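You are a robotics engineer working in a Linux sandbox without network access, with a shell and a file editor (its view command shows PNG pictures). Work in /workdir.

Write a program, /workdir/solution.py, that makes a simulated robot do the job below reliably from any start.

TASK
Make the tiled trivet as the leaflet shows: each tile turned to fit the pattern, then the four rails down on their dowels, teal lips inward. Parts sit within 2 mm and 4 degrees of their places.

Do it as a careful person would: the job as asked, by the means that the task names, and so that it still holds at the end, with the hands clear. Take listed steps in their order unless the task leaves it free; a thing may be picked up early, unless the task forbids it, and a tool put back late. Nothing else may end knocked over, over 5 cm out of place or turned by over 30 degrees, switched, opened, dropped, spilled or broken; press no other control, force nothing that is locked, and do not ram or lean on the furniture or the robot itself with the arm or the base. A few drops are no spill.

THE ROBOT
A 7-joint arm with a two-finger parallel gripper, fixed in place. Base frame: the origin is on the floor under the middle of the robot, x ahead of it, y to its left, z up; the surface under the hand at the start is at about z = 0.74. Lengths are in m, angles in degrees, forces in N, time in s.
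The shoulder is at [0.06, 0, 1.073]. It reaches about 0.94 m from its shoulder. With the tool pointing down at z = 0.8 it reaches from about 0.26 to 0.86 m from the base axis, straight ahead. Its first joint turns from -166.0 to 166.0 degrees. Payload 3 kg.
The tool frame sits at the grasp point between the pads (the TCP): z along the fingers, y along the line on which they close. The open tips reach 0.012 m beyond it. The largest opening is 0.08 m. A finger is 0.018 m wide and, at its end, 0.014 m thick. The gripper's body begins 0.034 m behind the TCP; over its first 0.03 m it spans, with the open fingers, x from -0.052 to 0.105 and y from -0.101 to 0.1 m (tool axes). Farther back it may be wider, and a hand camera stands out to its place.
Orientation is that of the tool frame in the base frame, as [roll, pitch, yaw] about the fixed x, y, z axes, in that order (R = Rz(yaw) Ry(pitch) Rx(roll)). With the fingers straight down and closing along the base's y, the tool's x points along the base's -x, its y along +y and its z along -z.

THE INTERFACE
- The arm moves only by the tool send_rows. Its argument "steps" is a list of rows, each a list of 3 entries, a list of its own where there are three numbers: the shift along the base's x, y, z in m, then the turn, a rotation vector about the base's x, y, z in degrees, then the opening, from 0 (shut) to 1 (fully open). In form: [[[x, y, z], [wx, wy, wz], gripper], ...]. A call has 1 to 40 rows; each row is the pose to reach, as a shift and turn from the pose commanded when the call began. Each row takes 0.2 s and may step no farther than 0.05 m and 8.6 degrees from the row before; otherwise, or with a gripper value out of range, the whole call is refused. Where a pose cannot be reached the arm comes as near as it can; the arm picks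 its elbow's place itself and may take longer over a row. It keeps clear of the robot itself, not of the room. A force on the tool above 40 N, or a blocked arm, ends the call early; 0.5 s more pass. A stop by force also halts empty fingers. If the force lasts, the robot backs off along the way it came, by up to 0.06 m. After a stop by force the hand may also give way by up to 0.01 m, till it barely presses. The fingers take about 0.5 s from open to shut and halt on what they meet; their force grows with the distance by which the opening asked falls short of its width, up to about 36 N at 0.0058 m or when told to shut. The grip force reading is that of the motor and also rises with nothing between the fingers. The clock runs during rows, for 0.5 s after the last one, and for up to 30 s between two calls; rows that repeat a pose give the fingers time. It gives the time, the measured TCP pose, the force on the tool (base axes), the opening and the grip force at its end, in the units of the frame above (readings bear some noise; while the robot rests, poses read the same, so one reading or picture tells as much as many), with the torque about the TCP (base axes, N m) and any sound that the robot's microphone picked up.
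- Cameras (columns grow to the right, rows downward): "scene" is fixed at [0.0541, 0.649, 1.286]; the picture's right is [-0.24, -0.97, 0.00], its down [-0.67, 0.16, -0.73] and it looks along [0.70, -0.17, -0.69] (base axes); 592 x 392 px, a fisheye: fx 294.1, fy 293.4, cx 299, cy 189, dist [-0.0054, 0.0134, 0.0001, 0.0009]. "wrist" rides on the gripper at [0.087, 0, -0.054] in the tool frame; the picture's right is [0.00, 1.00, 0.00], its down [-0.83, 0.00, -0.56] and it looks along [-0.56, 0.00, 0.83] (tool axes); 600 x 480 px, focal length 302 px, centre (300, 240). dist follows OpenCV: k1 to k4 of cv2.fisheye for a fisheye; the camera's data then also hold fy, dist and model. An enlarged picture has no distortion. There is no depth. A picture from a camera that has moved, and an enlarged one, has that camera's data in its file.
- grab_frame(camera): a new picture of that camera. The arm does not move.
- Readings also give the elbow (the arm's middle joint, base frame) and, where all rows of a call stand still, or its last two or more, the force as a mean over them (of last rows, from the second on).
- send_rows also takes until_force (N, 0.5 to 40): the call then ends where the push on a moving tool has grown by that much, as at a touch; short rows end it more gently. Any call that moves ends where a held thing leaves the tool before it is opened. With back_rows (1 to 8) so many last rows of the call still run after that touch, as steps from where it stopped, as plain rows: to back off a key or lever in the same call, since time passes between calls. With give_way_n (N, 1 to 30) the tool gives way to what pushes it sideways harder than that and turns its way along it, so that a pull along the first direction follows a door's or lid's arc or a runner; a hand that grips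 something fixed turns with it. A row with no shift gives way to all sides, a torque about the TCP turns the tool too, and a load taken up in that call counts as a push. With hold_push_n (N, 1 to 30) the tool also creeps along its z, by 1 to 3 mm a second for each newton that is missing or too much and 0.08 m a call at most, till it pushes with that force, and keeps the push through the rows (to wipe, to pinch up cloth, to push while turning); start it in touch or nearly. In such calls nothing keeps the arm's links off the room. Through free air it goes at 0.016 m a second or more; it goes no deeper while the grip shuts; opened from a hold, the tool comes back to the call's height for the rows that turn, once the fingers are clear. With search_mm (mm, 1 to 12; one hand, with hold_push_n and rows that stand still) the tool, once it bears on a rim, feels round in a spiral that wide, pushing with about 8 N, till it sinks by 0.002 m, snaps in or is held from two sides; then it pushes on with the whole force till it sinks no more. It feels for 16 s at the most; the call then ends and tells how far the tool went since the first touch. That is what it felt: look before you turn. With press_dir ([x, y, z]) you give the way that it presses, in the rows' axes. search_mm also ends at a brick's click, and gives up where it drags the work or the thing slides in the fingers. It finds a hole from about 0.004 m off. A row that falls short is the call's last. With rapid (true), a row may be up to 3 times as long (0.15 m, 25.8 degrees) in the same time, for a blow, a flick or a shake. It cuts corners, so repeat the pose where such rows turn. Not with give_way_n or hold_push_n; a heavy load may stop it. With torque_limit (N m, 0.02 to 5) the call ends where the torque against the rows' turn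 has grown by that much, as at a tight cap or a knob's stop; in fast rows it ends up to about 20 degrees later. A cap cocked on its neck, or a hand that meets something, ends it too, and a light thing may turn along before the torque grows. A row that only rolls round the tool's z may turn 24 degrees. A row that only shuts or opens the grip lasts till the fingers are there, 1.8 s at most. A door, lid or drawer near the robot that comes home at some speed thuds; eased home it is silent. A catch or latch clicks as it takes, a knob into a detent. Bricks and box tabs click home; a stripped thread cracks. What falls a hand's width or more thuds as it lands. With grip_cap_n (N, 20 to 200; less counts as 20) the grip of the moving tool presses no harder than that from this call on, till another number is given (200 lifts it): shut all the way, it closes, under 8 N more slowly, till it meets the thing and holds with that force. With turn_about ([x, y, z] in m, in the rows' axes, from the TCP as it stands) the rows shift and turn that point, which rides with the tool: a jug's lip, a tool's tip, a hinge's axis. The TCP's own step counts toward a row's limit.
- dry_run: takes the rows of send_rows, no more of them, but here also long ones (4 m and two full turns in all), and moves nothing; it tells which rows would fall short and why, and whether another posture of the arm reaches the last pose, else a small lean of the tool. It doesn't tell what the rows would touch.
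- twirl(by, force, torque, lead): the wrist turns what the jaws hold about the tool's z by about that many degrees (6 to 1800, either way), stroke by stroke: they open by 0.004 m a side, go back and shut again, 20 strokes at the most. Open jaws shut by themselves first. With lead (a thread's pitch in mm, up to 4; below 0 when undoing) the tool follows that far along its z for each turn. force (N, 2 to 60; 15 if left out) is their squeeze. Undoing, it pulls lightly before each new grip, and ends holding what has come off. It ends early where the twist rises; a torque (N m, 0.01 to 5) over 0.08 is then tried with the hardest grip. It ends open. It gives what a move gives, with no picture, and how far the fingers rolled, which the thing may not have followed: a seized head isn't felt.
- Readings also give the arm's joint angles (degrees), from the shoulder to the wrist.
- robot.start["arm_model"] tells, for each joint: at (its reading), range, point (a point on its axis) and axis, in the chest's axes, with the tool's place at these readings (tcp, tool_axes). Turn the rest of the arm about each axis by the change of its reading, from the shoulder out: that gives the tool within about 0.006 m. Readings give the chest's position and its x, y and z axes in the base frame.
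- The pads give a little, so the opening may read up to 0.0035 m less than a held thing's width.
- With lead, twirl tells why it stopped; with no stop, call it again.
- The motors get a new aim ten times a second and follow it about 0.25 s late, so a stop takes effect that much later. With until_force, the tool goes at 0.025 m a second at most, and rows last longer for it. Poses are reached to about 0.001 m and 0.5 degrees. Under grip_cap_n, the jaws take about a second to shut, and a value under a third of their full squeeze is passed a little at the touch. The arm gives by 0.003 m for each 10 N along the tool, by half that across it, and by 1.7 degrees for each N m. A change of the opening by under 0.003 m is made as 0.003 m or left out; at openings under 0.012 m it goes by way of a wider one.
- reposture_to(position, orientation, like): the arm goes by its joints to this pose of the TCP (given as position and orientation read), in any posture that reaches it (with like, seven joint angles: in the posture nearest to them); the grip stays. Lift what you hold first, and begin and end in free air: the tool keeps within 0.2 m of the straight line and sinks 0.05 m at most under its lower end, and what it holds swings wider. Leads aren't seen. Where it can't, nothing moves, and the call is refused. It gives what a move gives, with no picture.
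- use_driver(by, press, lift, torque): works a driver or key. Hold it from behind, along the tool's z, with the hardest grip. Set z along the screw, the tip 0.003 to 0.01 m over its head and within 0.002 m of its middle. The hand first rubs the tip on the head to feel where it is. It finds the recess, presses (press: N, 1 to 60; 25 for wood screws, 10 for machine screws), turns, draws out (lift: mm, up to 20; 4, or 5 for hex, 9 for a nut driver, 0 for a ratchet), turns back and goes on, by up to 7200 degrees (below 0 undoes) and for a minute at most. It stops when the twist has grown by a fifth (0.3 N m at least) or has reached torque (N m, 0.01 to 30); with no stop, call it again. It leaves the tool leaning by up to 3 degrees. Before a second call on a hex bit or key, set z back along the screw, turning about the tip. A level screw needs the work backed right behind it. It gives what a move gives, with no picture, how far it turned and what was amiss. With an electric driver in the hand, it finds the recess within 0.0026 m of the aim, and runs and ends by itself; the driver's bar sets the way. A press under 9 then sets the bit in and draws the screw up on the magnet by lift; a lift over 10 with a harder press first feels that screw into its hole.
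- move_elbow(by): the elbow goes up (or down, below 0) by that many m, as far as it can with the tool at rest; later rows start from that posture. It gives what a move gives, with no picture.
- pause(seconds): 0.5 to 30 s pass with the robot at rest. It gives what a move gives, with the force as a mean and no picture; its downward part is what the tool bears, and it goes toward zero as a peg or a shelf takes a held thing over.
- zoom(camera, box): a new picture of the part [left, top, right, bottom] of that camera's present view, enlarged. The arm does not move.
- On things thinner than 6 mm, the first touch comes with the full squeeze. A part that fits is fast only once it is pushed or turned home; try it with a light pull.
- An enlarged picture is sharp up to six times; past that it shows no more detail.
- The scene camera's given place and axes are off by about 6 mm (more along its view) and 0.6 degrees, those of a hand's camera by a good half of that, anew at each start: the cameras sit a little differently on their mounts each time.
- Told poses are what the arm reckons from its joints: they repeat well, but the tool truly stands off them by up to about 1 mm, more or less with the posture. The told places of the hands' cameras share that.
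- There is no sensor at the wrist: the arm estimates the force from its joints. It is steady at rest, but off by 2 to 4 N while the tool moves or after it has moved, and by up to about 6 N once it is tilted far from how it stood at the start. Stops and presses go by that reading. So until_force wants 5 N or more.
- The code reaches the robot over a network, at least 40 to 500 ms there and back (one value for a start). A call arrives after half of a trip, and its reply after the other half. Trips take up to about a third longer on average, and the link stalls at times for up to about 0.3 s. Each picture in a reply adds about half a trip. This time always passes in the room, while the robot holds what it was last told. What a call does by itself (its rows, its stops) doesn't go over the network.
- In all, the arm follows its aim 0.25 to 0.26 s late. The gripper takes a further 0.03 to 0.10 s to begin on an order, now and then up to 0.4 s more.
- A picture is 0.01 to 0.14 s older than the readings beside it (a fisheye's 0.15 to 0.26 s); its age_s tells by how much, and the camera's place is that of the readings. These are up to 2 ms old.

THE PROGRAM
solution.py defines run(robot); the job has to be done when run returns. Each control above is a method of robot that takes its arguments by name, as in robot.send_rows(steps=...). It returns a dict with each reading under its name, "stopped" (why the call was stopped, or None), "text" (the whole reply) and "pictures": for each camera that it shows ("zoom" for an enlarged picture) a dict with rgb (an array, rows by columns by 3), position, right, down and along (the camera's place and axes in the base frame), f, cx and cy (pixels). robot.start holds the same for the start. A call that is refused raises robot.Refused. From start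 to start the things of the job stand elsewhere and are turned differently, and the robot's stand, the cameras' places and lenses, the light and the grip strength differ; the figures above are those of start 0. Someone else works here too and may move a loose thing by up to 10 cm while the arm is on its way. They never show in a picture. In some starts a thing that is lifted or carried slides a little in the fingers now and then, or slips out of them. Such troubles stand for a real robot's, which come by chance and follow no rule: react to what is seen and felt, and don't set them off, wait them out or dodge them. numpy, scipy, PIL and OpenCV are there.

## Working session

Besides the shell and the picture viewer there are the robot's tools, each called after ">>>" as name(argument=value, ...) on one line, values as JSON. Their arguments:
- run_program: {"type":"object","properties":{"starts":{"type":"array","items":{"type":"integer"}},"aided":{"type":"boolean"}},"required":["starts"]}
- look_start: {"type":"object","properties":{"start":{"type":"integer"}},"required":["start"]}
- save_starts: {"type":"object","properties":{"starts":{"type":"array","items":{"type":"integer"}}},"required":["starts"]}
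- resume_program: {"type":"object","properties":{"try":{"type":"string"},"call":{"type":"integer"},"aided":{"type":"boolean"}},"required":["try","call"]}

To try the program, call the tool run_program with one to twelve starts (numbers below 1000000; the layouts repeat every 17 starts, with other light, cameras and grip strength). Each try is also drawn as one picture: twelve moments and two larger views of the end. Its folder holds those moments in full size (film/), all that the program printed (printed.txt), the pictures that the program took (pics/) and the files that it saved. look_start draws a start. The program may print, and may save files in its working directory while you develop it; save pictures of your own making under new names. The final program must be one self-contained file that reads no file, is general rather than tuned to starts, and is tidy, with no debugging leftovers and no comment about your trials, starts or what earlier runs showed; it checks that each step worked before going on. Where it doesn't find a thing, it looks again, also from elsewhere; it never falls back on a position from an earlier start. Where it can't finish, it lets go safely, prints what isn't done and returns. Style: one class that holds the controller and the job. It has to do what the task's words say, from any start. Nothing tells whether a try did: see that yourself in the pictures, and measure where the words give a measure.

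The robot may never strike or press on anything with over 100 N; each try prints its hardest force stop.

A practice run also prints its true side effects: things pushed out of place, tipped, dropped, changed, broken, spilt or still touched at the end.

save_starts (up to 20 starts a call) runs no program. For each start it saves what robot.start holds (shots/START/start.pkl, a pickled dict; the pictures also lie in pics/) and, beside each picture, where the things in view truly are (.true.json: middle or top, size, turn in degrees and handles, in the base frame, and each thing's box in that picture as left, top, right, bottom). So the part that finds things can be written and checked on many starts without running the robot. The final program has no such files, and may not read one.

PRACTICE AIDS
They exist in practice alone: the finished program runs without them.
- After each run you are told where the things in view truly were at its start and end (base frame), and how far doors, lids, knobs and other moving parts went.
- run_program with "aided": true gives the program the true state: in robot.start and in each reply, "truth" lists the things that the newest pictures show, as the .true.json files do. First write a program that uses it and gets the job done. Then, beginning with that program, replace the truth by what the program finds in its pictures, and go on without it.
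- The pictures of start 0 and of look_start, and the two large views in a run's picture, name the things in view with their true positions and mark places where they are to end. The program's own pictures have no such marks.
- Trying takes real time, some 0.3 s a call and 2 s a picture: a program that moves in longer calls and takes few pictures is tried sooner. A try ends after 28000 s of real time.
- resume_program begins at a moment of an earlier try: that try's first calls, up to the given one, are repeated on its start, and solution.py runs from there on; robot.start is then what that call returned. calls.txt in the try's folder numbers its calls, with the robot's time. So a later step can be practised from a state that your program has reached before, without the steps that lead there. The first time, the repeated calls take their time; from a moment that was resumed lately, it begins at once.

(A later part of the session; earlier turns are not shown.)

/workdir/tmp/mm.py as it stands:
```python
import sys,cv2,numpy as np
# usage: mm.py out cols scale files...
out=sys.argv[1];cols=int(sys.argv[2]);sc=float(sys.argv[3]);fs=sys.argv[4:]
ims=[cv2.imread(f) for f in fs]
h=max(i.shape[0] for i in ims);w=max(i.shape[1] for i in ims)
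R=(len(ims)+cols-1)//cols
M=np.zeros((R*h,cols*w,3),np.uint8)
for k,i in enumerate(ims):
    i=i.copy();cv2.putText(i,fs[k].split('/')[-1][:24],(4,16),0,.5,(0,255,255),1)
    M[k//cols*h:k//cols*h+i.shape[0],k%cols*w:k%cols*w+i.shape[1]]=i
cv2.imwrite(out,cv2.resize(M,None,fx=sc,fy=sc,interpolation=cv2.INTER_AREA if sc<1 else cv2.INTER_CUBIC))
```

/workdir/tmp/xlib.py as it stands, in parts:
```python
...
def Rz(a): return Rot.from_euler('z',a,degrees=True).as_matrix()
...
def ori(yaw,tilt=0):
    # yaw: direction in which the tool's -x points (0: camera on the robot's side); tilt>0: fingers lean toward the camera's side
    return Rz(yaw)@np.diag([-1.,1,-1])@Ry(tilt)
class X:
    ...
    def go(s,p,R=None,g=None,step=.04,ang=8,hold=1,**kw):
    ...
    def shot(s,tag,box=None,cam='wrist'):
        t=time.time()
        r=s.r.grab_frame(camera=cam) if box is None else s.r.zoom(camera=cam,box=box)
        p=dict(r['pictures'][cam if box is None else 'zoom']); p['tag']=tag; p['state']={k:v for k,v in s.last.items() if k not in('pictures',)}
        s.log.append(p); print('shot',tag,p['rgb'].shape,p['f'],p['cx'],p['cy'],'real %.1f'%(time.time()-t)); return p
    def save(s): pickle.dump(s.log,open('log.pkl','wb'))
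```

```bash
cd /workdir; head -24 runs/005_start13/printed.txt | cut -c1-330;  python3 tmp/mm.py tmp/a.png 4 0.8 $(ls runs/005_start13/pics/*zoom.png | sed -n '1,4p;9,16p')
```

```text
go [ 0.4146 -0.2524  1.1759] err [-0.3  0.1  0.4] [0. 0. 0.] None [10.5, -29.8, -37.5, 126.1, -18.0, 78.9, -19.5] F [2.4, 2.0, -1.8] w 0.0801 0.1 t 1.8 real 2.5
go [0.45 0.   1.2 ] err [-0.4  0.3  0.7] [-0.1  0.  -0. ] None [18.3, -31.9, -14.2, 129.7, -7.6, 81.5, 7.4] F [1.0, 3.3, -1.1] w 0.0801 0.0 t 4.0 real 2.9
shot survey (480, 600, 3) 301.5 300.0 240.0 real 2.1
{'name': 'long rail', 'centre': [0.634, 0.307, 0.756], 'size': [0.26, 0.031, 0.015], 'yaw': 175.0, 'tilt': 0, 'foot_top_z': [0.749, 0.763]}
{'name': 'long rail', 'centre': [0.645, 0.426, 0.756], 'size': [0.26, 0.031, 0.015], 'yaw': 175.0, 'tilt': 0, 'foot_top_z': [0.749, 0.763]}
{'name': 'short rail', 'centre': [0.64, 0.366, 0.756], 'size': [0.159, 0.031, 0.015], 'yaw': 175.0, 'tilt': 0, 'foot_top_z': [0.749, 0.763]}
{'name': 'short rail', 'centre': [0.65, 0.486, 0.756], 'size': [0.159, 0.031, 0.015], 'yaw': 175.0, 'tilt': 0, 'foot_top_z': [0.749, 0.763]}
go [0.7409 0.08   0.9226] err [-9.3 -2.1  6.9] [ 0.08 -1.2   0.04] None [9.4, 65.3, -11.1, 34.4, 12.1, 113.6, 3.2] F [-0.7, 2.7, -1.7] w 0.0801 0.0 t 8.3 real 5.4
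shot B0_34 (480, 600, 3) 301.5 300.0 240.0 real 1.7
shot Bz1 (480, 600, 3) 904.6 600.0 600.0 real 1.3
shot Bz2 (480, 600, 3) 904.6 0.0 600.0 real 1.4
go [0.652  0.08   0.9005] err [-9.4 -1.9  7.7] [-0.2 -0.7 -0.1] None [17.5, 19.1, -10.0, 119.4, 4.5, 41.2, 4.8] F [1.3, 1.8, -1.0] w 0.0801 0.1 t 11.1 real 2.9
shot B0_0 (480, 600, 3) 301.5 300.0 240.0 real 2.9
shot Bz1 (480, 600, 3) 904.6 600.0 600.0 real 1.1
shot Bz2 (480, 600, 3) 904.6 0.0 600.0 real 1.4
go [0.6973 0.0953 0.9268] err [-9.4 -1.9  7.4] [-1.08 -0.19 -0.  ] None [19.4, 25.3, -15.5, 105.5, 25.5, 54.0, 69.5] F [0.3, 2.4, -1.7] w 0.0801 0.0 t 15.0 real 4.3
shot B-80_15 (480, 600, 3) 301.5 300.0 240.0 real 1.7
go [0.7    0.0645 0.9268] err [-9.8 -1.9  7.1] [ 0.8   0.1  -0.03] None [6.9, 24.7, 2.1, 105.3, -18.5, 53.8, -69.7] F [1.0, 1.6, -2.8] w 0.0801 0.1 t 20.7 real 6.6
shot B90_15 (480, 600, 3) 301.5 300.0 240.0 real 2.7
go [0.6591 0.08   0.9226] err [-9.2 -1.6  7.4] [0.08 1.   0.06] None [-1.0, 15.1, 1.1, 131.8, -60.7, 0.2, -119.4] F [0.6, 1.3, -1.5] w 0.0801 0.1 t 24.4 real 4.6
shot B180_34 (480, 600, 3) 301.5 300.0 240.0 real 1.4
shot Bz1 (480, 600, 3) 904.6 600.0 600.0 real 1.5
shot Bz2 (480, 600, 3) 904.6 0.0 600.0 real 1.3
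go [0.7592 0.08   0.917 ] err [-8.9 -2.1  7.5] [0.1 0.8 0.3] None [-16.1, 38.2, 27.8, 89.8, -19.7, 57.8, -162.8] F [0.8, 2.3, -0.3] w 0.0801 0.2 t 27.0 real 3.2
```

View /workdir/tmp/a.png

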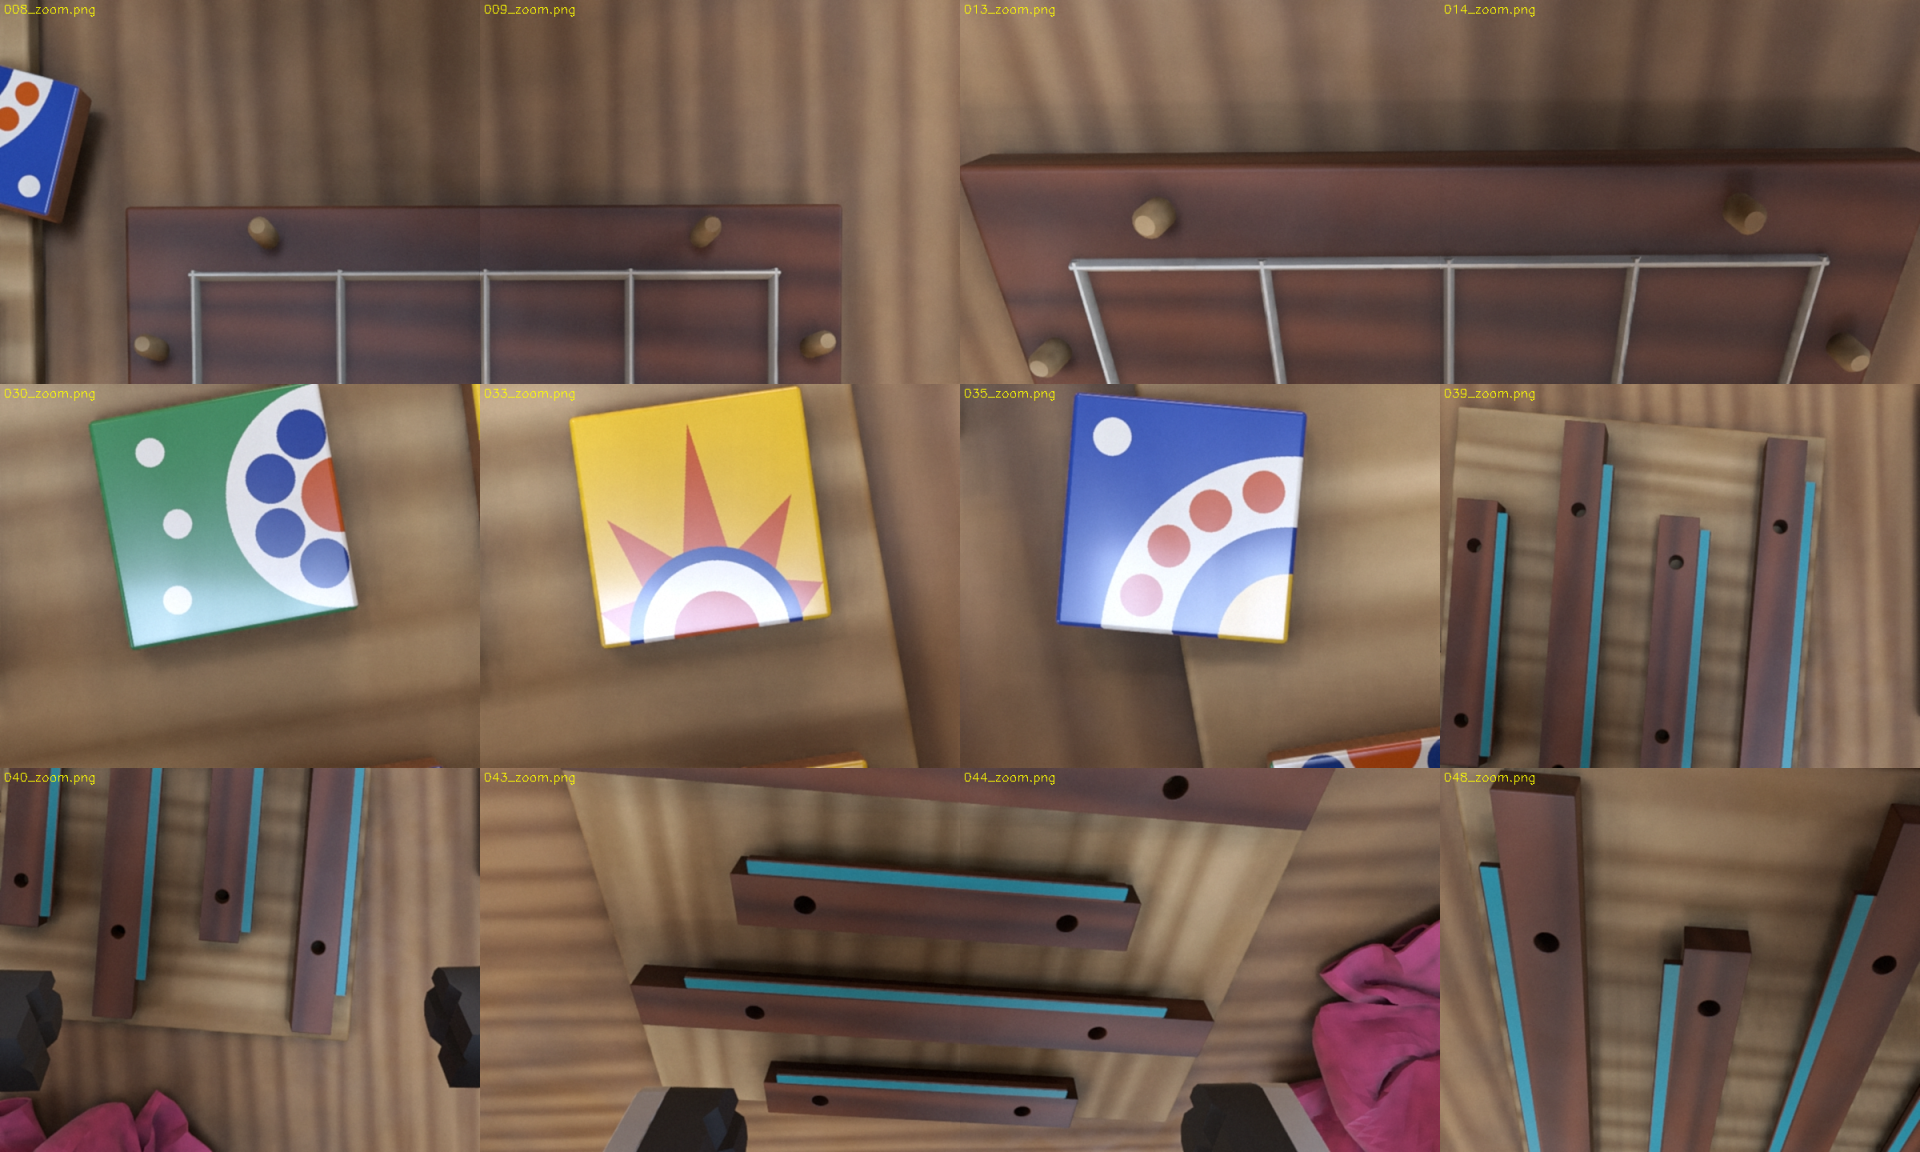

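```bash
cd /workdir; cat > tmp/cal0.py <<'E'
import pickle,numpy as np,cv2
from scipy.spatial.transform import Rotation as Rot
from scipy.optimize import least_squares
from scipy.ndimage import map_coordinates
L=pickle.load(open('runs/005_start13/log.pkl','rb'))+pickle.load(open('runs/004_start13/log.pkl','rb'))
V=[p for p in L if p['tag'][0] in 'Bb' ]
def cam(p,c):
    R=np.array([p['right'],p['down'],p['along']]).T; R=Rot.from_matrix(R).as_matrix()
    return R@Rot.from_rotvec(c[3:6]).as_matrix(),p['position']+R@c[:3]
def proj(p,c,X):
    R,t=cam(p,c);q=(X-t)@R; n=q[...,:2]/q[...,2:]
    k=c[7] if p['f']<400 else 0
    n=n*(1+k*(n**2).sum(-1,keepdims=True))
    return n*p['f']*(1+c[6])+[p['cx']-.5,p['cy']-.5]
def W(b,X): return X@Rot.from_euler('z',b[3]).as_matrix().T+b[:3]
def pts(pitch):
    P=[];N=[]
    for i in range(5):
        for j in range(3):
            for f in(.25,.5,.75): P.append([(i-2)*pitch,(j+f-1.5)*pitch,0]);N.append([1,0,0])
    for j in range(4):
        for i in range(4):
            for f in(.25,.5,.75): P.append([(i+f-2)*pitch,(j-1.5)*pitch,0]);N.append([0,1,0])
    return np.array(P),np.array(N,float)
x=np.r_[np.zeros(8),.7,.08,.762,np.pi/2,.053]
for it,rng in enumerate([.012,.008,.005,.004,.004]):
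    obs=[]
    P,N=pts(x[12]);T=np.cross([0,0,1],N)
    for p in V:
        g=p['rgb'].astype(np.float32).min(2)
        s=np.linspace(-rng,rng,81);tt=np.linspace(-.005,.005,7)
        X=P[:,None,None]+N[:,None,None]*s[None,:,None,None]+T[:,None,None]*tt[None,None,:,None]
        uv=proj(p,x[:8],W(x[8:12],X))
        ok=(uv>1).all((1,2,3))&(uv[...,0]<598).all((1,2))&(uv[...,1]<(478 if p['f']>400 else 320)).all((1,2))
        pr=map_coordinates(g,[uv[...,1],uv[...,0]],order=1).mean(2)
        lo=np.median(pr,1,keepdims=True) if rng>.006 else (pr[:,:8].mean(1,keepdims=True)+pr[:,-8:].mean(1,keepdims=True))/2
        hi=pr.max(1,keepdims=True); w=np.clip((pr-lo)/(hi-lo+1e-6)-.3,0,.3); c=(w*s).sum(1)/(w.sum(1)+1e-9)
        ok&=(hi-lo)[:,0]>30
        o=proj(p,x[:8],W(x[8:12],P+N*c[:,None])); o2=proj(p,x[:8],W(x[8:12],P+N*c[:,None]+T*.001)); d=o2-o; n=np.c_[-d[:,1],d[:,0]]; n/=np.linalg.norm(n,axis=1,keepdims=True)
        obs.append((ok,o,n))
    def res(x):
        P,N=pts(x[12])
        return [(((proj(p,x[:8],W(x[8:12],P))-o)*n).sum(1)*301/p['f'])[ok] for p,(ok,o,n) in zip(V,obs)]
    r=least_squares(lambda x:np.concatenate(res(x)+[x[6:8]*PR]) if 0 else np.concatenate(res(x)),x,loss='soft_l1',f_scale=.3,x_scale=1e-3); x=r.x
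    print(np.round(x[:3]*1e3,2),np.round(np.degrees(x[3:6]),3),x[6:8].round(4),x[8:11].round(4),np.degrees(x[11]).round(2),x[12].round(5),np.median(abs(r.fun)))
for p,r in zip(V,res(x)): print(p['tag'],len(r),np.median(abs(r)).round(2),end='; ')
np.save('tmp/cal13.npy',x)
E
python3 tmp/cal0.py
```

```text
[-0.81  1.38 -0.2 ] [0.079 0.172 0.396] [-0.0015 -0.0059] [0.6998 0.0806 0.7628] 89.88 0.05197 0.19614095911433793
[-0.85  1.36 -0.13] [0.073 0.181 0.407] [-0.0018 -0.0058] [0.6998 0.0806 0.7628] 89.87 0.05197 0.19861561939053346
[-0.87  1.39 -0.09] [0.079 0.185 0.405] [-0.002  -0.0064] [0.6998 0.0806 0.7628] 89.88 0.05197 0.19485886714523756
[-0.89  1.48 -0.01] [0.1  0.19 0.41] [-0.0024 -0.0058] [0.6998 0.0806 0.7628] 89.88 0.05197 0.1927517945204237
[-0.89  1.48 -0.01] [0.101 0.19  0.411] [-0.0024 -0.0057] [0.6998 0.0806 0.7628] 89.88 0.05197 0.19316679445468585
B0_34 76 0.14; Bz1 10 0.59; Bz2 10 0.46; B0_0 91 0.27; Bz1 10 0.3; Bz2 10 0.35; B-80_15 80 0.13; B90_15 80 0.15; B180_34 93 0.17; Bz1 17 0.19; Bz2 18 0.16; B180_0 93 0.29; Bz1 12 0.6; Bz2 12 0.43; b1 27 0.17; b2 39 0.13; b3 72 0.15; b4 77 0.18; b5 84 0.15; b6 76 0.14; 
```

```bash
cd /workdir; cat > tmp/geo.py <<'E'
import pickle,numpy as np,cv2
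from scipy.spatial.transform import Rotation as Rot
L5=pickle.load(open('runs/005_start13/log.pkl','rb'));L4=pickle.load(open('runs/004_start13/log.pkl','rb'))
x=np.load('tmp/cal13.npy');c=x[:8]
def cam(p):
    R=np.array([p['right'],p['down'],p['along']]).T; R=Rot.from_matrix(R).as_matrix()
    return R@Rot.from_rotvec(c[3:6]).as_matrix(),p['position']+R@c[:3]
def proj(p,X):
    R,t=cam(p);q=(X-t)@R; n=q[...,:2]/q[...,2:]
    return n*p['f']*(1+c[6])+[p['cx']-.5,p['cy']-.5]
def rect(p,ctr,yaw,w,h,res):
    a=np.radians(yaw);u=np.array([np.cos(a),np.sin(a),0]);v=np.array([np.sin(a),-np.cos(a),0])
    gx,gy=np.meshgrid(np.arange(-w/2,w/2,res)+res/2,np.arange(-h/2,h/2,res)+res/2)
    uv=proj(p,np.array(ctr)+gx[...,None]*u+gy[...,None]*v).astype(np.float32)
    return cv2.remap(p['rgb'][:,:,::-1],uv[...,0],uv[...,1],cv2.INTER_CUBIC)
def grid(im,res,step=.01):
    h,w=im.shape[:2];im=im.copy();o=im.copy()
    for k in range(-30,31):
        d=k*step/res
        cv2.line(o,(int(w/2+d),0),(int(w/2+d),h),(255,255,0),1);cv2.line(o,(0,int(h/2+d)),(w,int(h/2+d)),(255,255,0),1)
    return cv2.addWeighted(im,.7,o,.3,0)
if __name__=='__main__':
    T={p['tag']:p for p in L5}
    ims=[grid(rect(T['Tg'],[.649,-.205,.759],0,.06,.06,.0001),.0001),grid(rect(T['Ty'],[.649,-.283,.759],88,.06,.06,.0001),.0001),grid(rect(T['Tb'],[.57,-.095,.759],-15,.06,.06,.0001),.0001)]
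    cv2.imwrite('tmp/a.png',np.hstack(ims))
E
python3 tmp/geo.py
```

```text
(no output)
```

View /workdir/tmp/a.png

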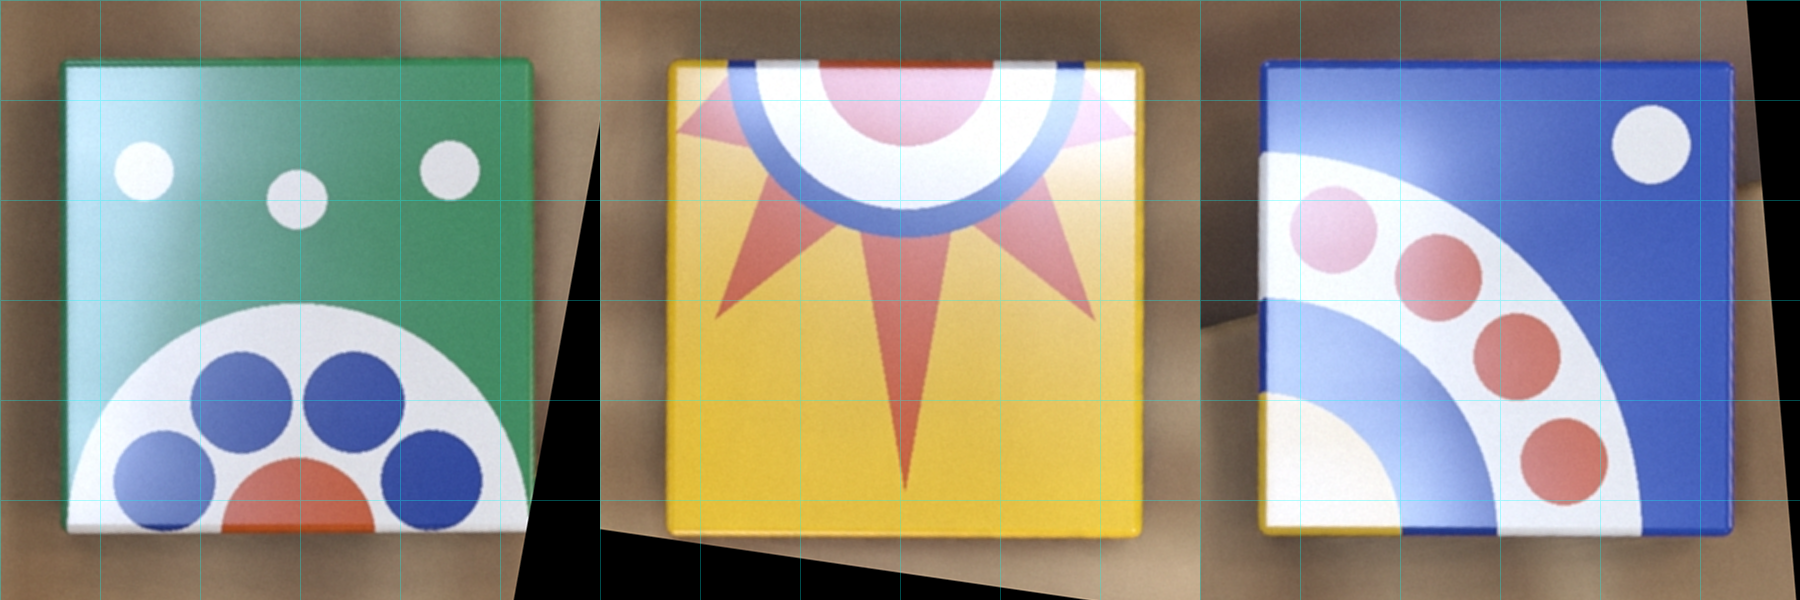

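```bash
cd /workdir; cat > tmp/g2.py <<'E'
import sys; sys.path.insert(0,'tmp')
from geo import *
R=[p for p in L5 if p['tag'][0]=='R']
print([ (i,p['tag']) for i,p in enumerate(R)])
r=.00016
rows=[]
for c0,ps in [([.64,.366,.7635],[1,2,4,5]),([.645,.426,.7635],[1,2,4,5])]:
    a=[rect(R[i],c0,175,.28,.045,r).astype(float) for i in ps]
    rows+= [grid(np.maximum(a[0],a[1]).astype(np.uint8),r),grid(np.maximum(a[2],a[3]).astype(np.uint8),r)]
cv2.imwrite('tmp/a.png',(np.vstack(rows)*1.5).clip(0,255).astype(np.uint8))
B=[p for p in L5 if p['tag']=='Bz1' or p['tag']=='Bz2']
ims=[cv2.resize(B[0]['rgb'][250:370,280:460,::-1],None,fx=4,fy=4,interpolation=cv2.INTER_CUBIC),cv2.resize(B[2]['rgb'][230:350,120:300,::-1],None,fx=4,fy=4,interpolation=cv2.INTER_CUBIC)]
cv2.imwrite('tmp/b.png',(np.hstack(ims)*1.3).clip(0,255).astype(np.uint8))
E
python3 tmp/g2.py
```

```text
[(0, 'R'), (1, 'Rz'), (2, 'Rz'), (3, 'R'), (4, 'Rz'), (5, 'Rz'), (6, 'R'), (7, 'Rz')]
```

View /workdir/tmp/a.png

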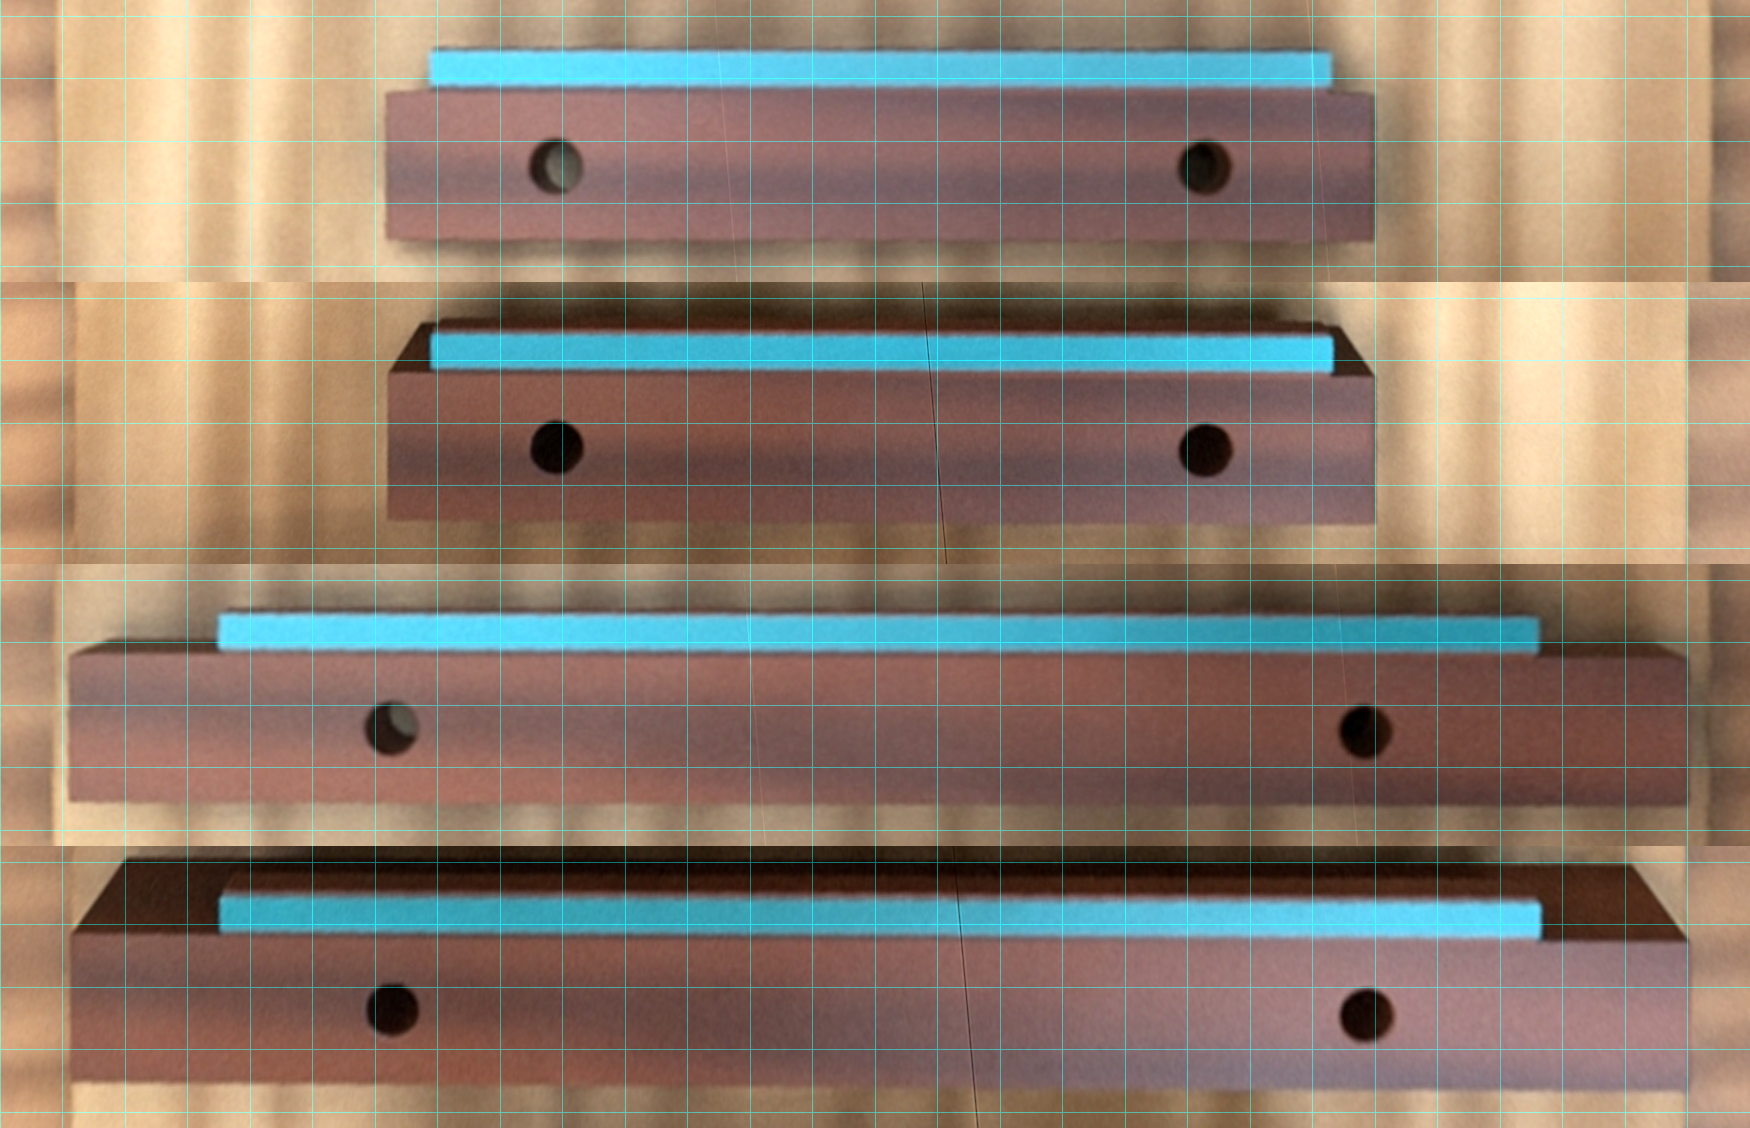

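View /workdir/tmp/b.png

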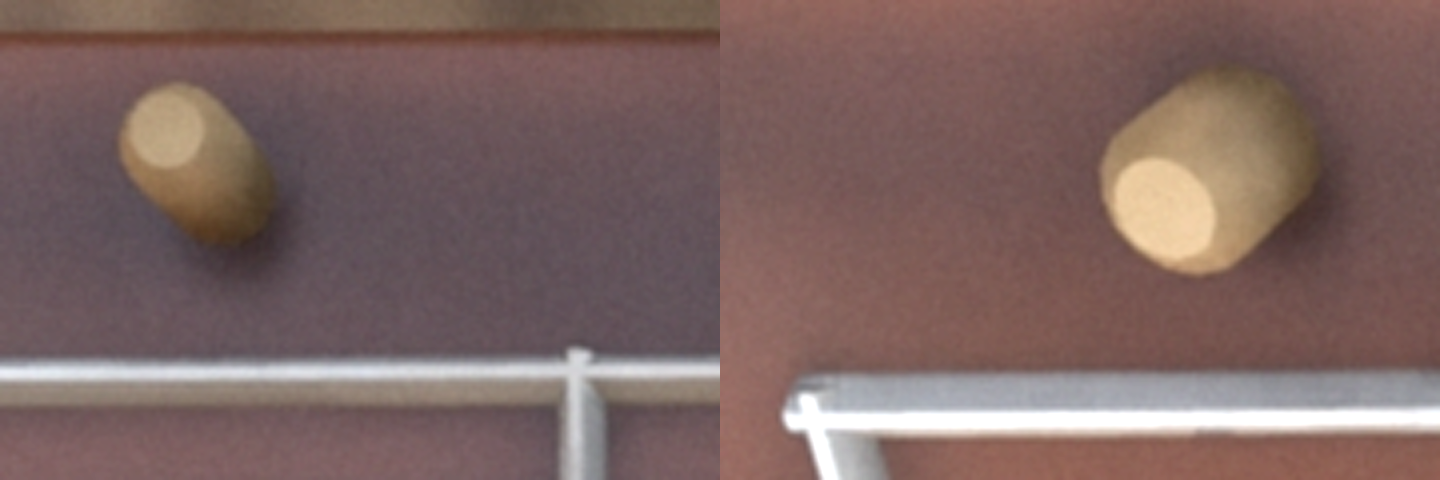

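```bash
cd /workdir; cat > tmp/g3.py <<'E'
import sys; sys.path.insert(0,'tmp')
from geo import *
b=x[8:12];Rb=Rot.from_euler('z',b[3]).as_matrix()
B=[p for p in L5 if p['tag'] in('Bz1','Bz2')]
def W(X): X=np.array(X,float);return np.c_[X[:,:2]@Rb[:2,:2].T+b[:2],X[:,2]]
def circ(cx,cy,r,z): a=np.linspace(0,2*np.pi,24);return np.c_[cx+r*np.cos(a),cy+r*np.sin(a),np.full(24,z)]
z0=float(sys.argv[1]);zr=float(sys.argv[2]);zd=float(sys.argv[3])
ims=[]
for p in B:
  for (cx,cy) in [(sx*.078,sy*.0915) for sx in(1,-1) for sy in (1,-1)]+[(sx*.1175,sy*.052) for sx in(1,-1) for sy in (1,-1)]:
    u=proj(p,W([[cx*.97,cy*.93,zr]]))[0]
    if not(60<u[0]<540 and 40<u[1]<440):continue
    k=3;S=50
    M=np.float32([[k,0,-k*(u[0]-S)],[0,k,-k*(u[1]-S)]]);im=cv2.warpAffine((p['rgb'][:,:,::-1]*1.3).clip(0,255).astype(np.uint8),M,(2*S*k,2*S*k),flags=cv2.INTER_CUBIC)
    def dr(X,col):
        q=(proj(p,W(X))-(u-S))*k; cv2.polylines(im,[(q*8).astype(np.int32)],False,col,1,cv2.LINE_AA,3)
    dr(circ(cx,cy,.0027,zd),(0,255,0));dr(circ(cx,cy,.004,z0),(0,0,255))
    for s in(1,-1):
        for w,z,col in[(.0006,zr,(0,255,0)),(-.0006,zr,(0,255,0)),(.0015,z0,(0,0,255)),(-.0015,z0,(0,0,255))]:
            for t in np.arange(-.104,.104,.013): dr([[t,s*.078+w,z],[t+.004,s*.078+w,z]],col)
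            for t in np.arange(-.078,.078,.013): dr([[s*.104+w,t,z],[s*.104+w,t+.004,z]],col)
        dr([[-.1295,s*.1035,z0],[.1295,s*.1035,z0]],(255,255,0));dr([[s*.1295,-.1035,z0],[s*.1295,.1035,z0]],(255,255,0))
    ims.append(im)
print(len(ims));ims=(ims+[ims[0]*0]*12)[:12]
cv2.imwrite('tmp/a.png',np.vstack([np.hstack(ims[:6]),np.hstack(ims[6:])]))
E
python3 tmp/g3.py .760 .765 .772
```

```text
12
```

View /workdir/tmp/a.png

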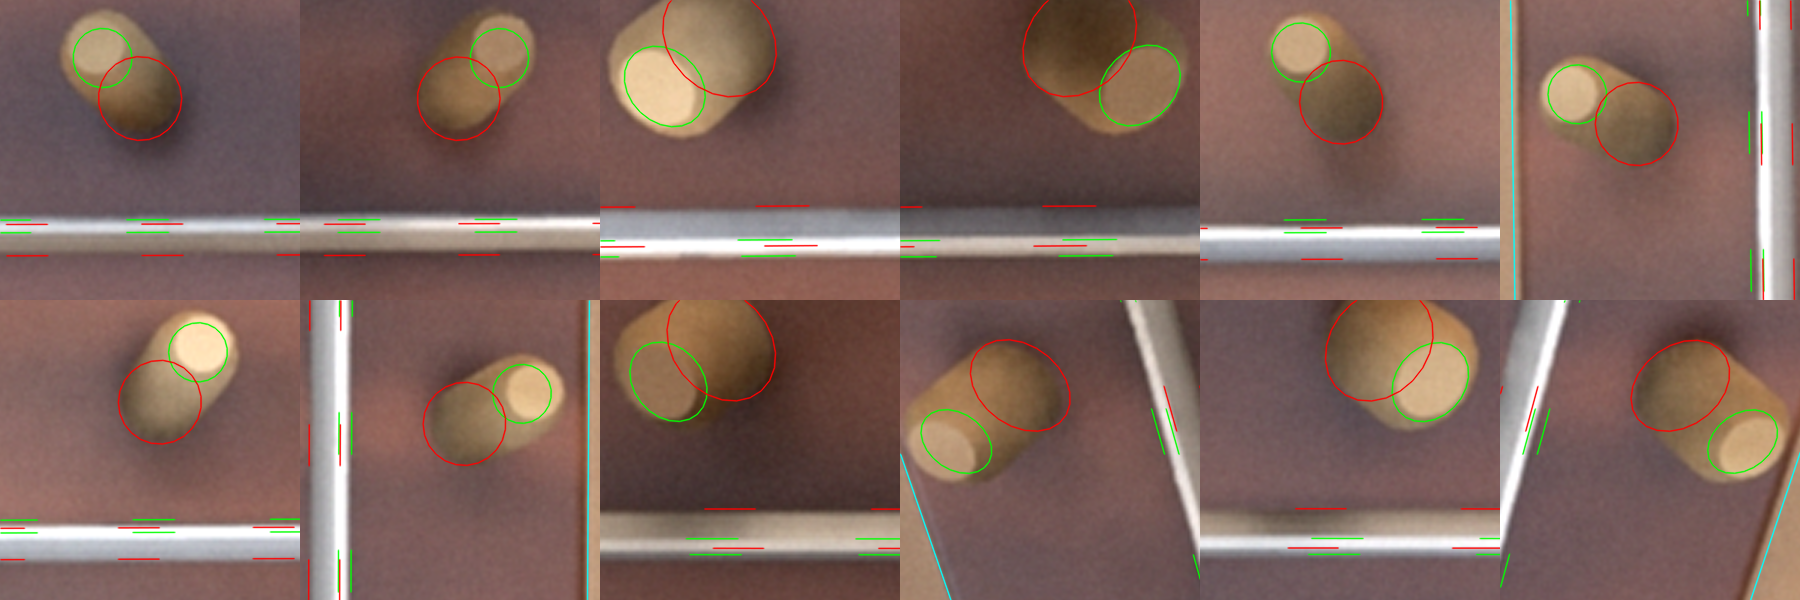

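```bash
cd /workdir; cat > tmp/g4.py <<'E'
import sys; sys.path.insert(0,'tmp')
from geo import *
T={p['tag']:p for p in L4}
ims=[]
def box(p):
    im=p['rgb'][:,:,::-1].copy()
    xb,xt,zt,y0,y1=[float(a) for a in sys.argv[1:6]]
    X=np.array([[xb,y0,.74],[xb,y1,.74],[xt,y1,zt],[xt,y0,zt],[xb,y0,.74]])
    for a,b in zip(X[:-1],X[1:]):
        P=a+(b-a)*np.linspace(0,1,30)[:,None];R,t=cam(p);P=P[(P-t)@R[:,2]>.02]
        for u in proj(p,P): cv2.circle(im,(int(np.clip(u[0],-9,999)),int(np.clip(u[1],-9,999))),1,(0,0,255),-1)
    return im
cv2.imwrite('tmp/a.png',np.hstack([box(T['survey']),box(T['leaf']),(L5[-1]['rgb'][:,:,::-1]*1.8).clip(0,255).astype(np.uint8)]))
E
python3 tmp/g4.py .445 .36 1.0 -.42 -.06
```

```text
(no output)
```

View /workdir/tmp/a.png

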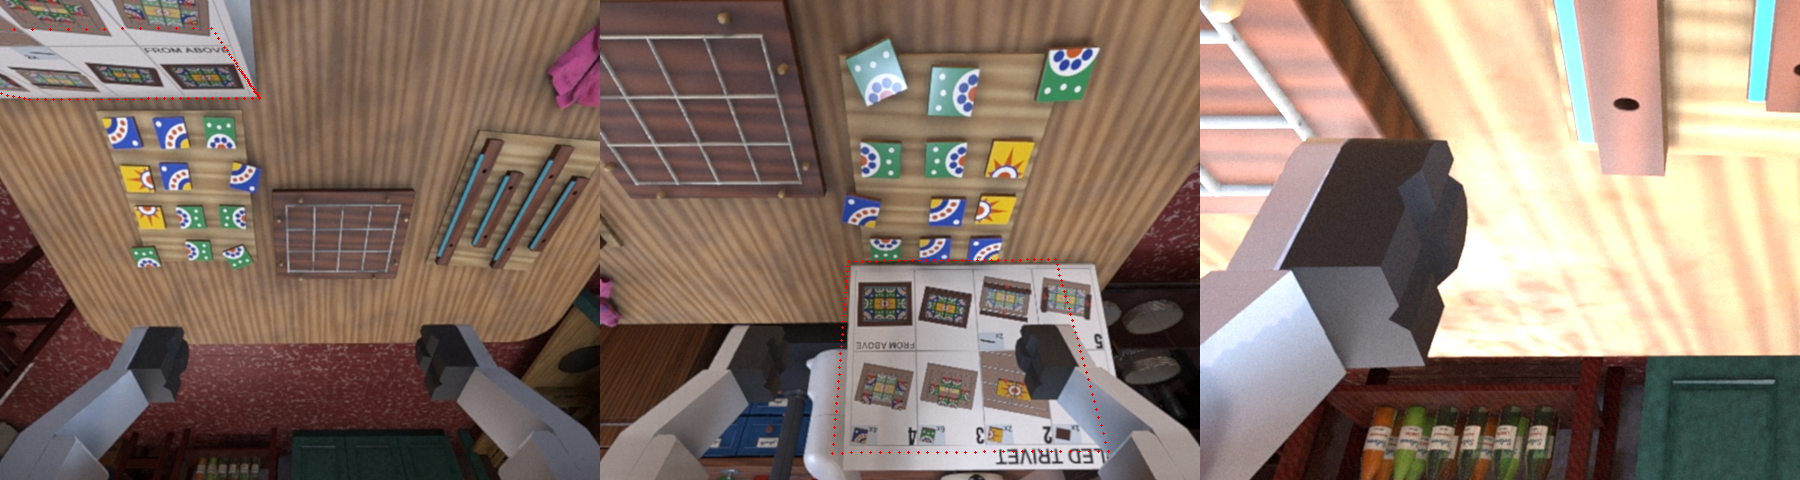

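```bash
cd /workdir; cat > tmp/g5.py <<'E'
import sys; sys.path.insert(0,'tmp')
from geo import *
T={p['tag']:p for p in L4}
def ray(p,u):
    R,t=cam(p);return t,R@np.array([(u[0]+.5-p['cx'])/p['f'],(u[1]+.5-p['cy'])/p['f'],1])
def onz(p,u,z): t,d=ray(p,u);return t+d*(z-t[2])/d[2]
def ony(p,u,y): t,d=ray(p,u);return t+d*(y-t[1])/d[1]
a=onz(T['leaf'],(251,265),.741);b=onz(T['leaf'],(497,264),.741);print(a,b,onz(T['survey'],(256,96),.741))
print(ony(T['leaf'],(243,470),a[1]),ony(T['survey'],(215,0),a[1]))
E
python3 tmp/g5.py
cat tmp/xlib.py > solution.py; cat >> solution.py <<'E'
def run(robot):
    x=X(robot)
    x.go([*x.p[:2],1.2])
    for a in (0,45):
        R=Rz(a); x.go(R@[.40,0,0]+[.06,0,1.25],ori(a,12),hold=2); x.shot(f'survey{a}')
    x.save()
E
```

```text
[ 0.43643734 -0.06409574  0.741     ] [ 0.4344559  -0.49497028  0.741     ] [ 0.4419606  -0.06564195  0.741     ]
[ 0.28515339 -0.06409574  1.0057354 ] [ 0.34154314 -0.06409574  0.95844043]
```

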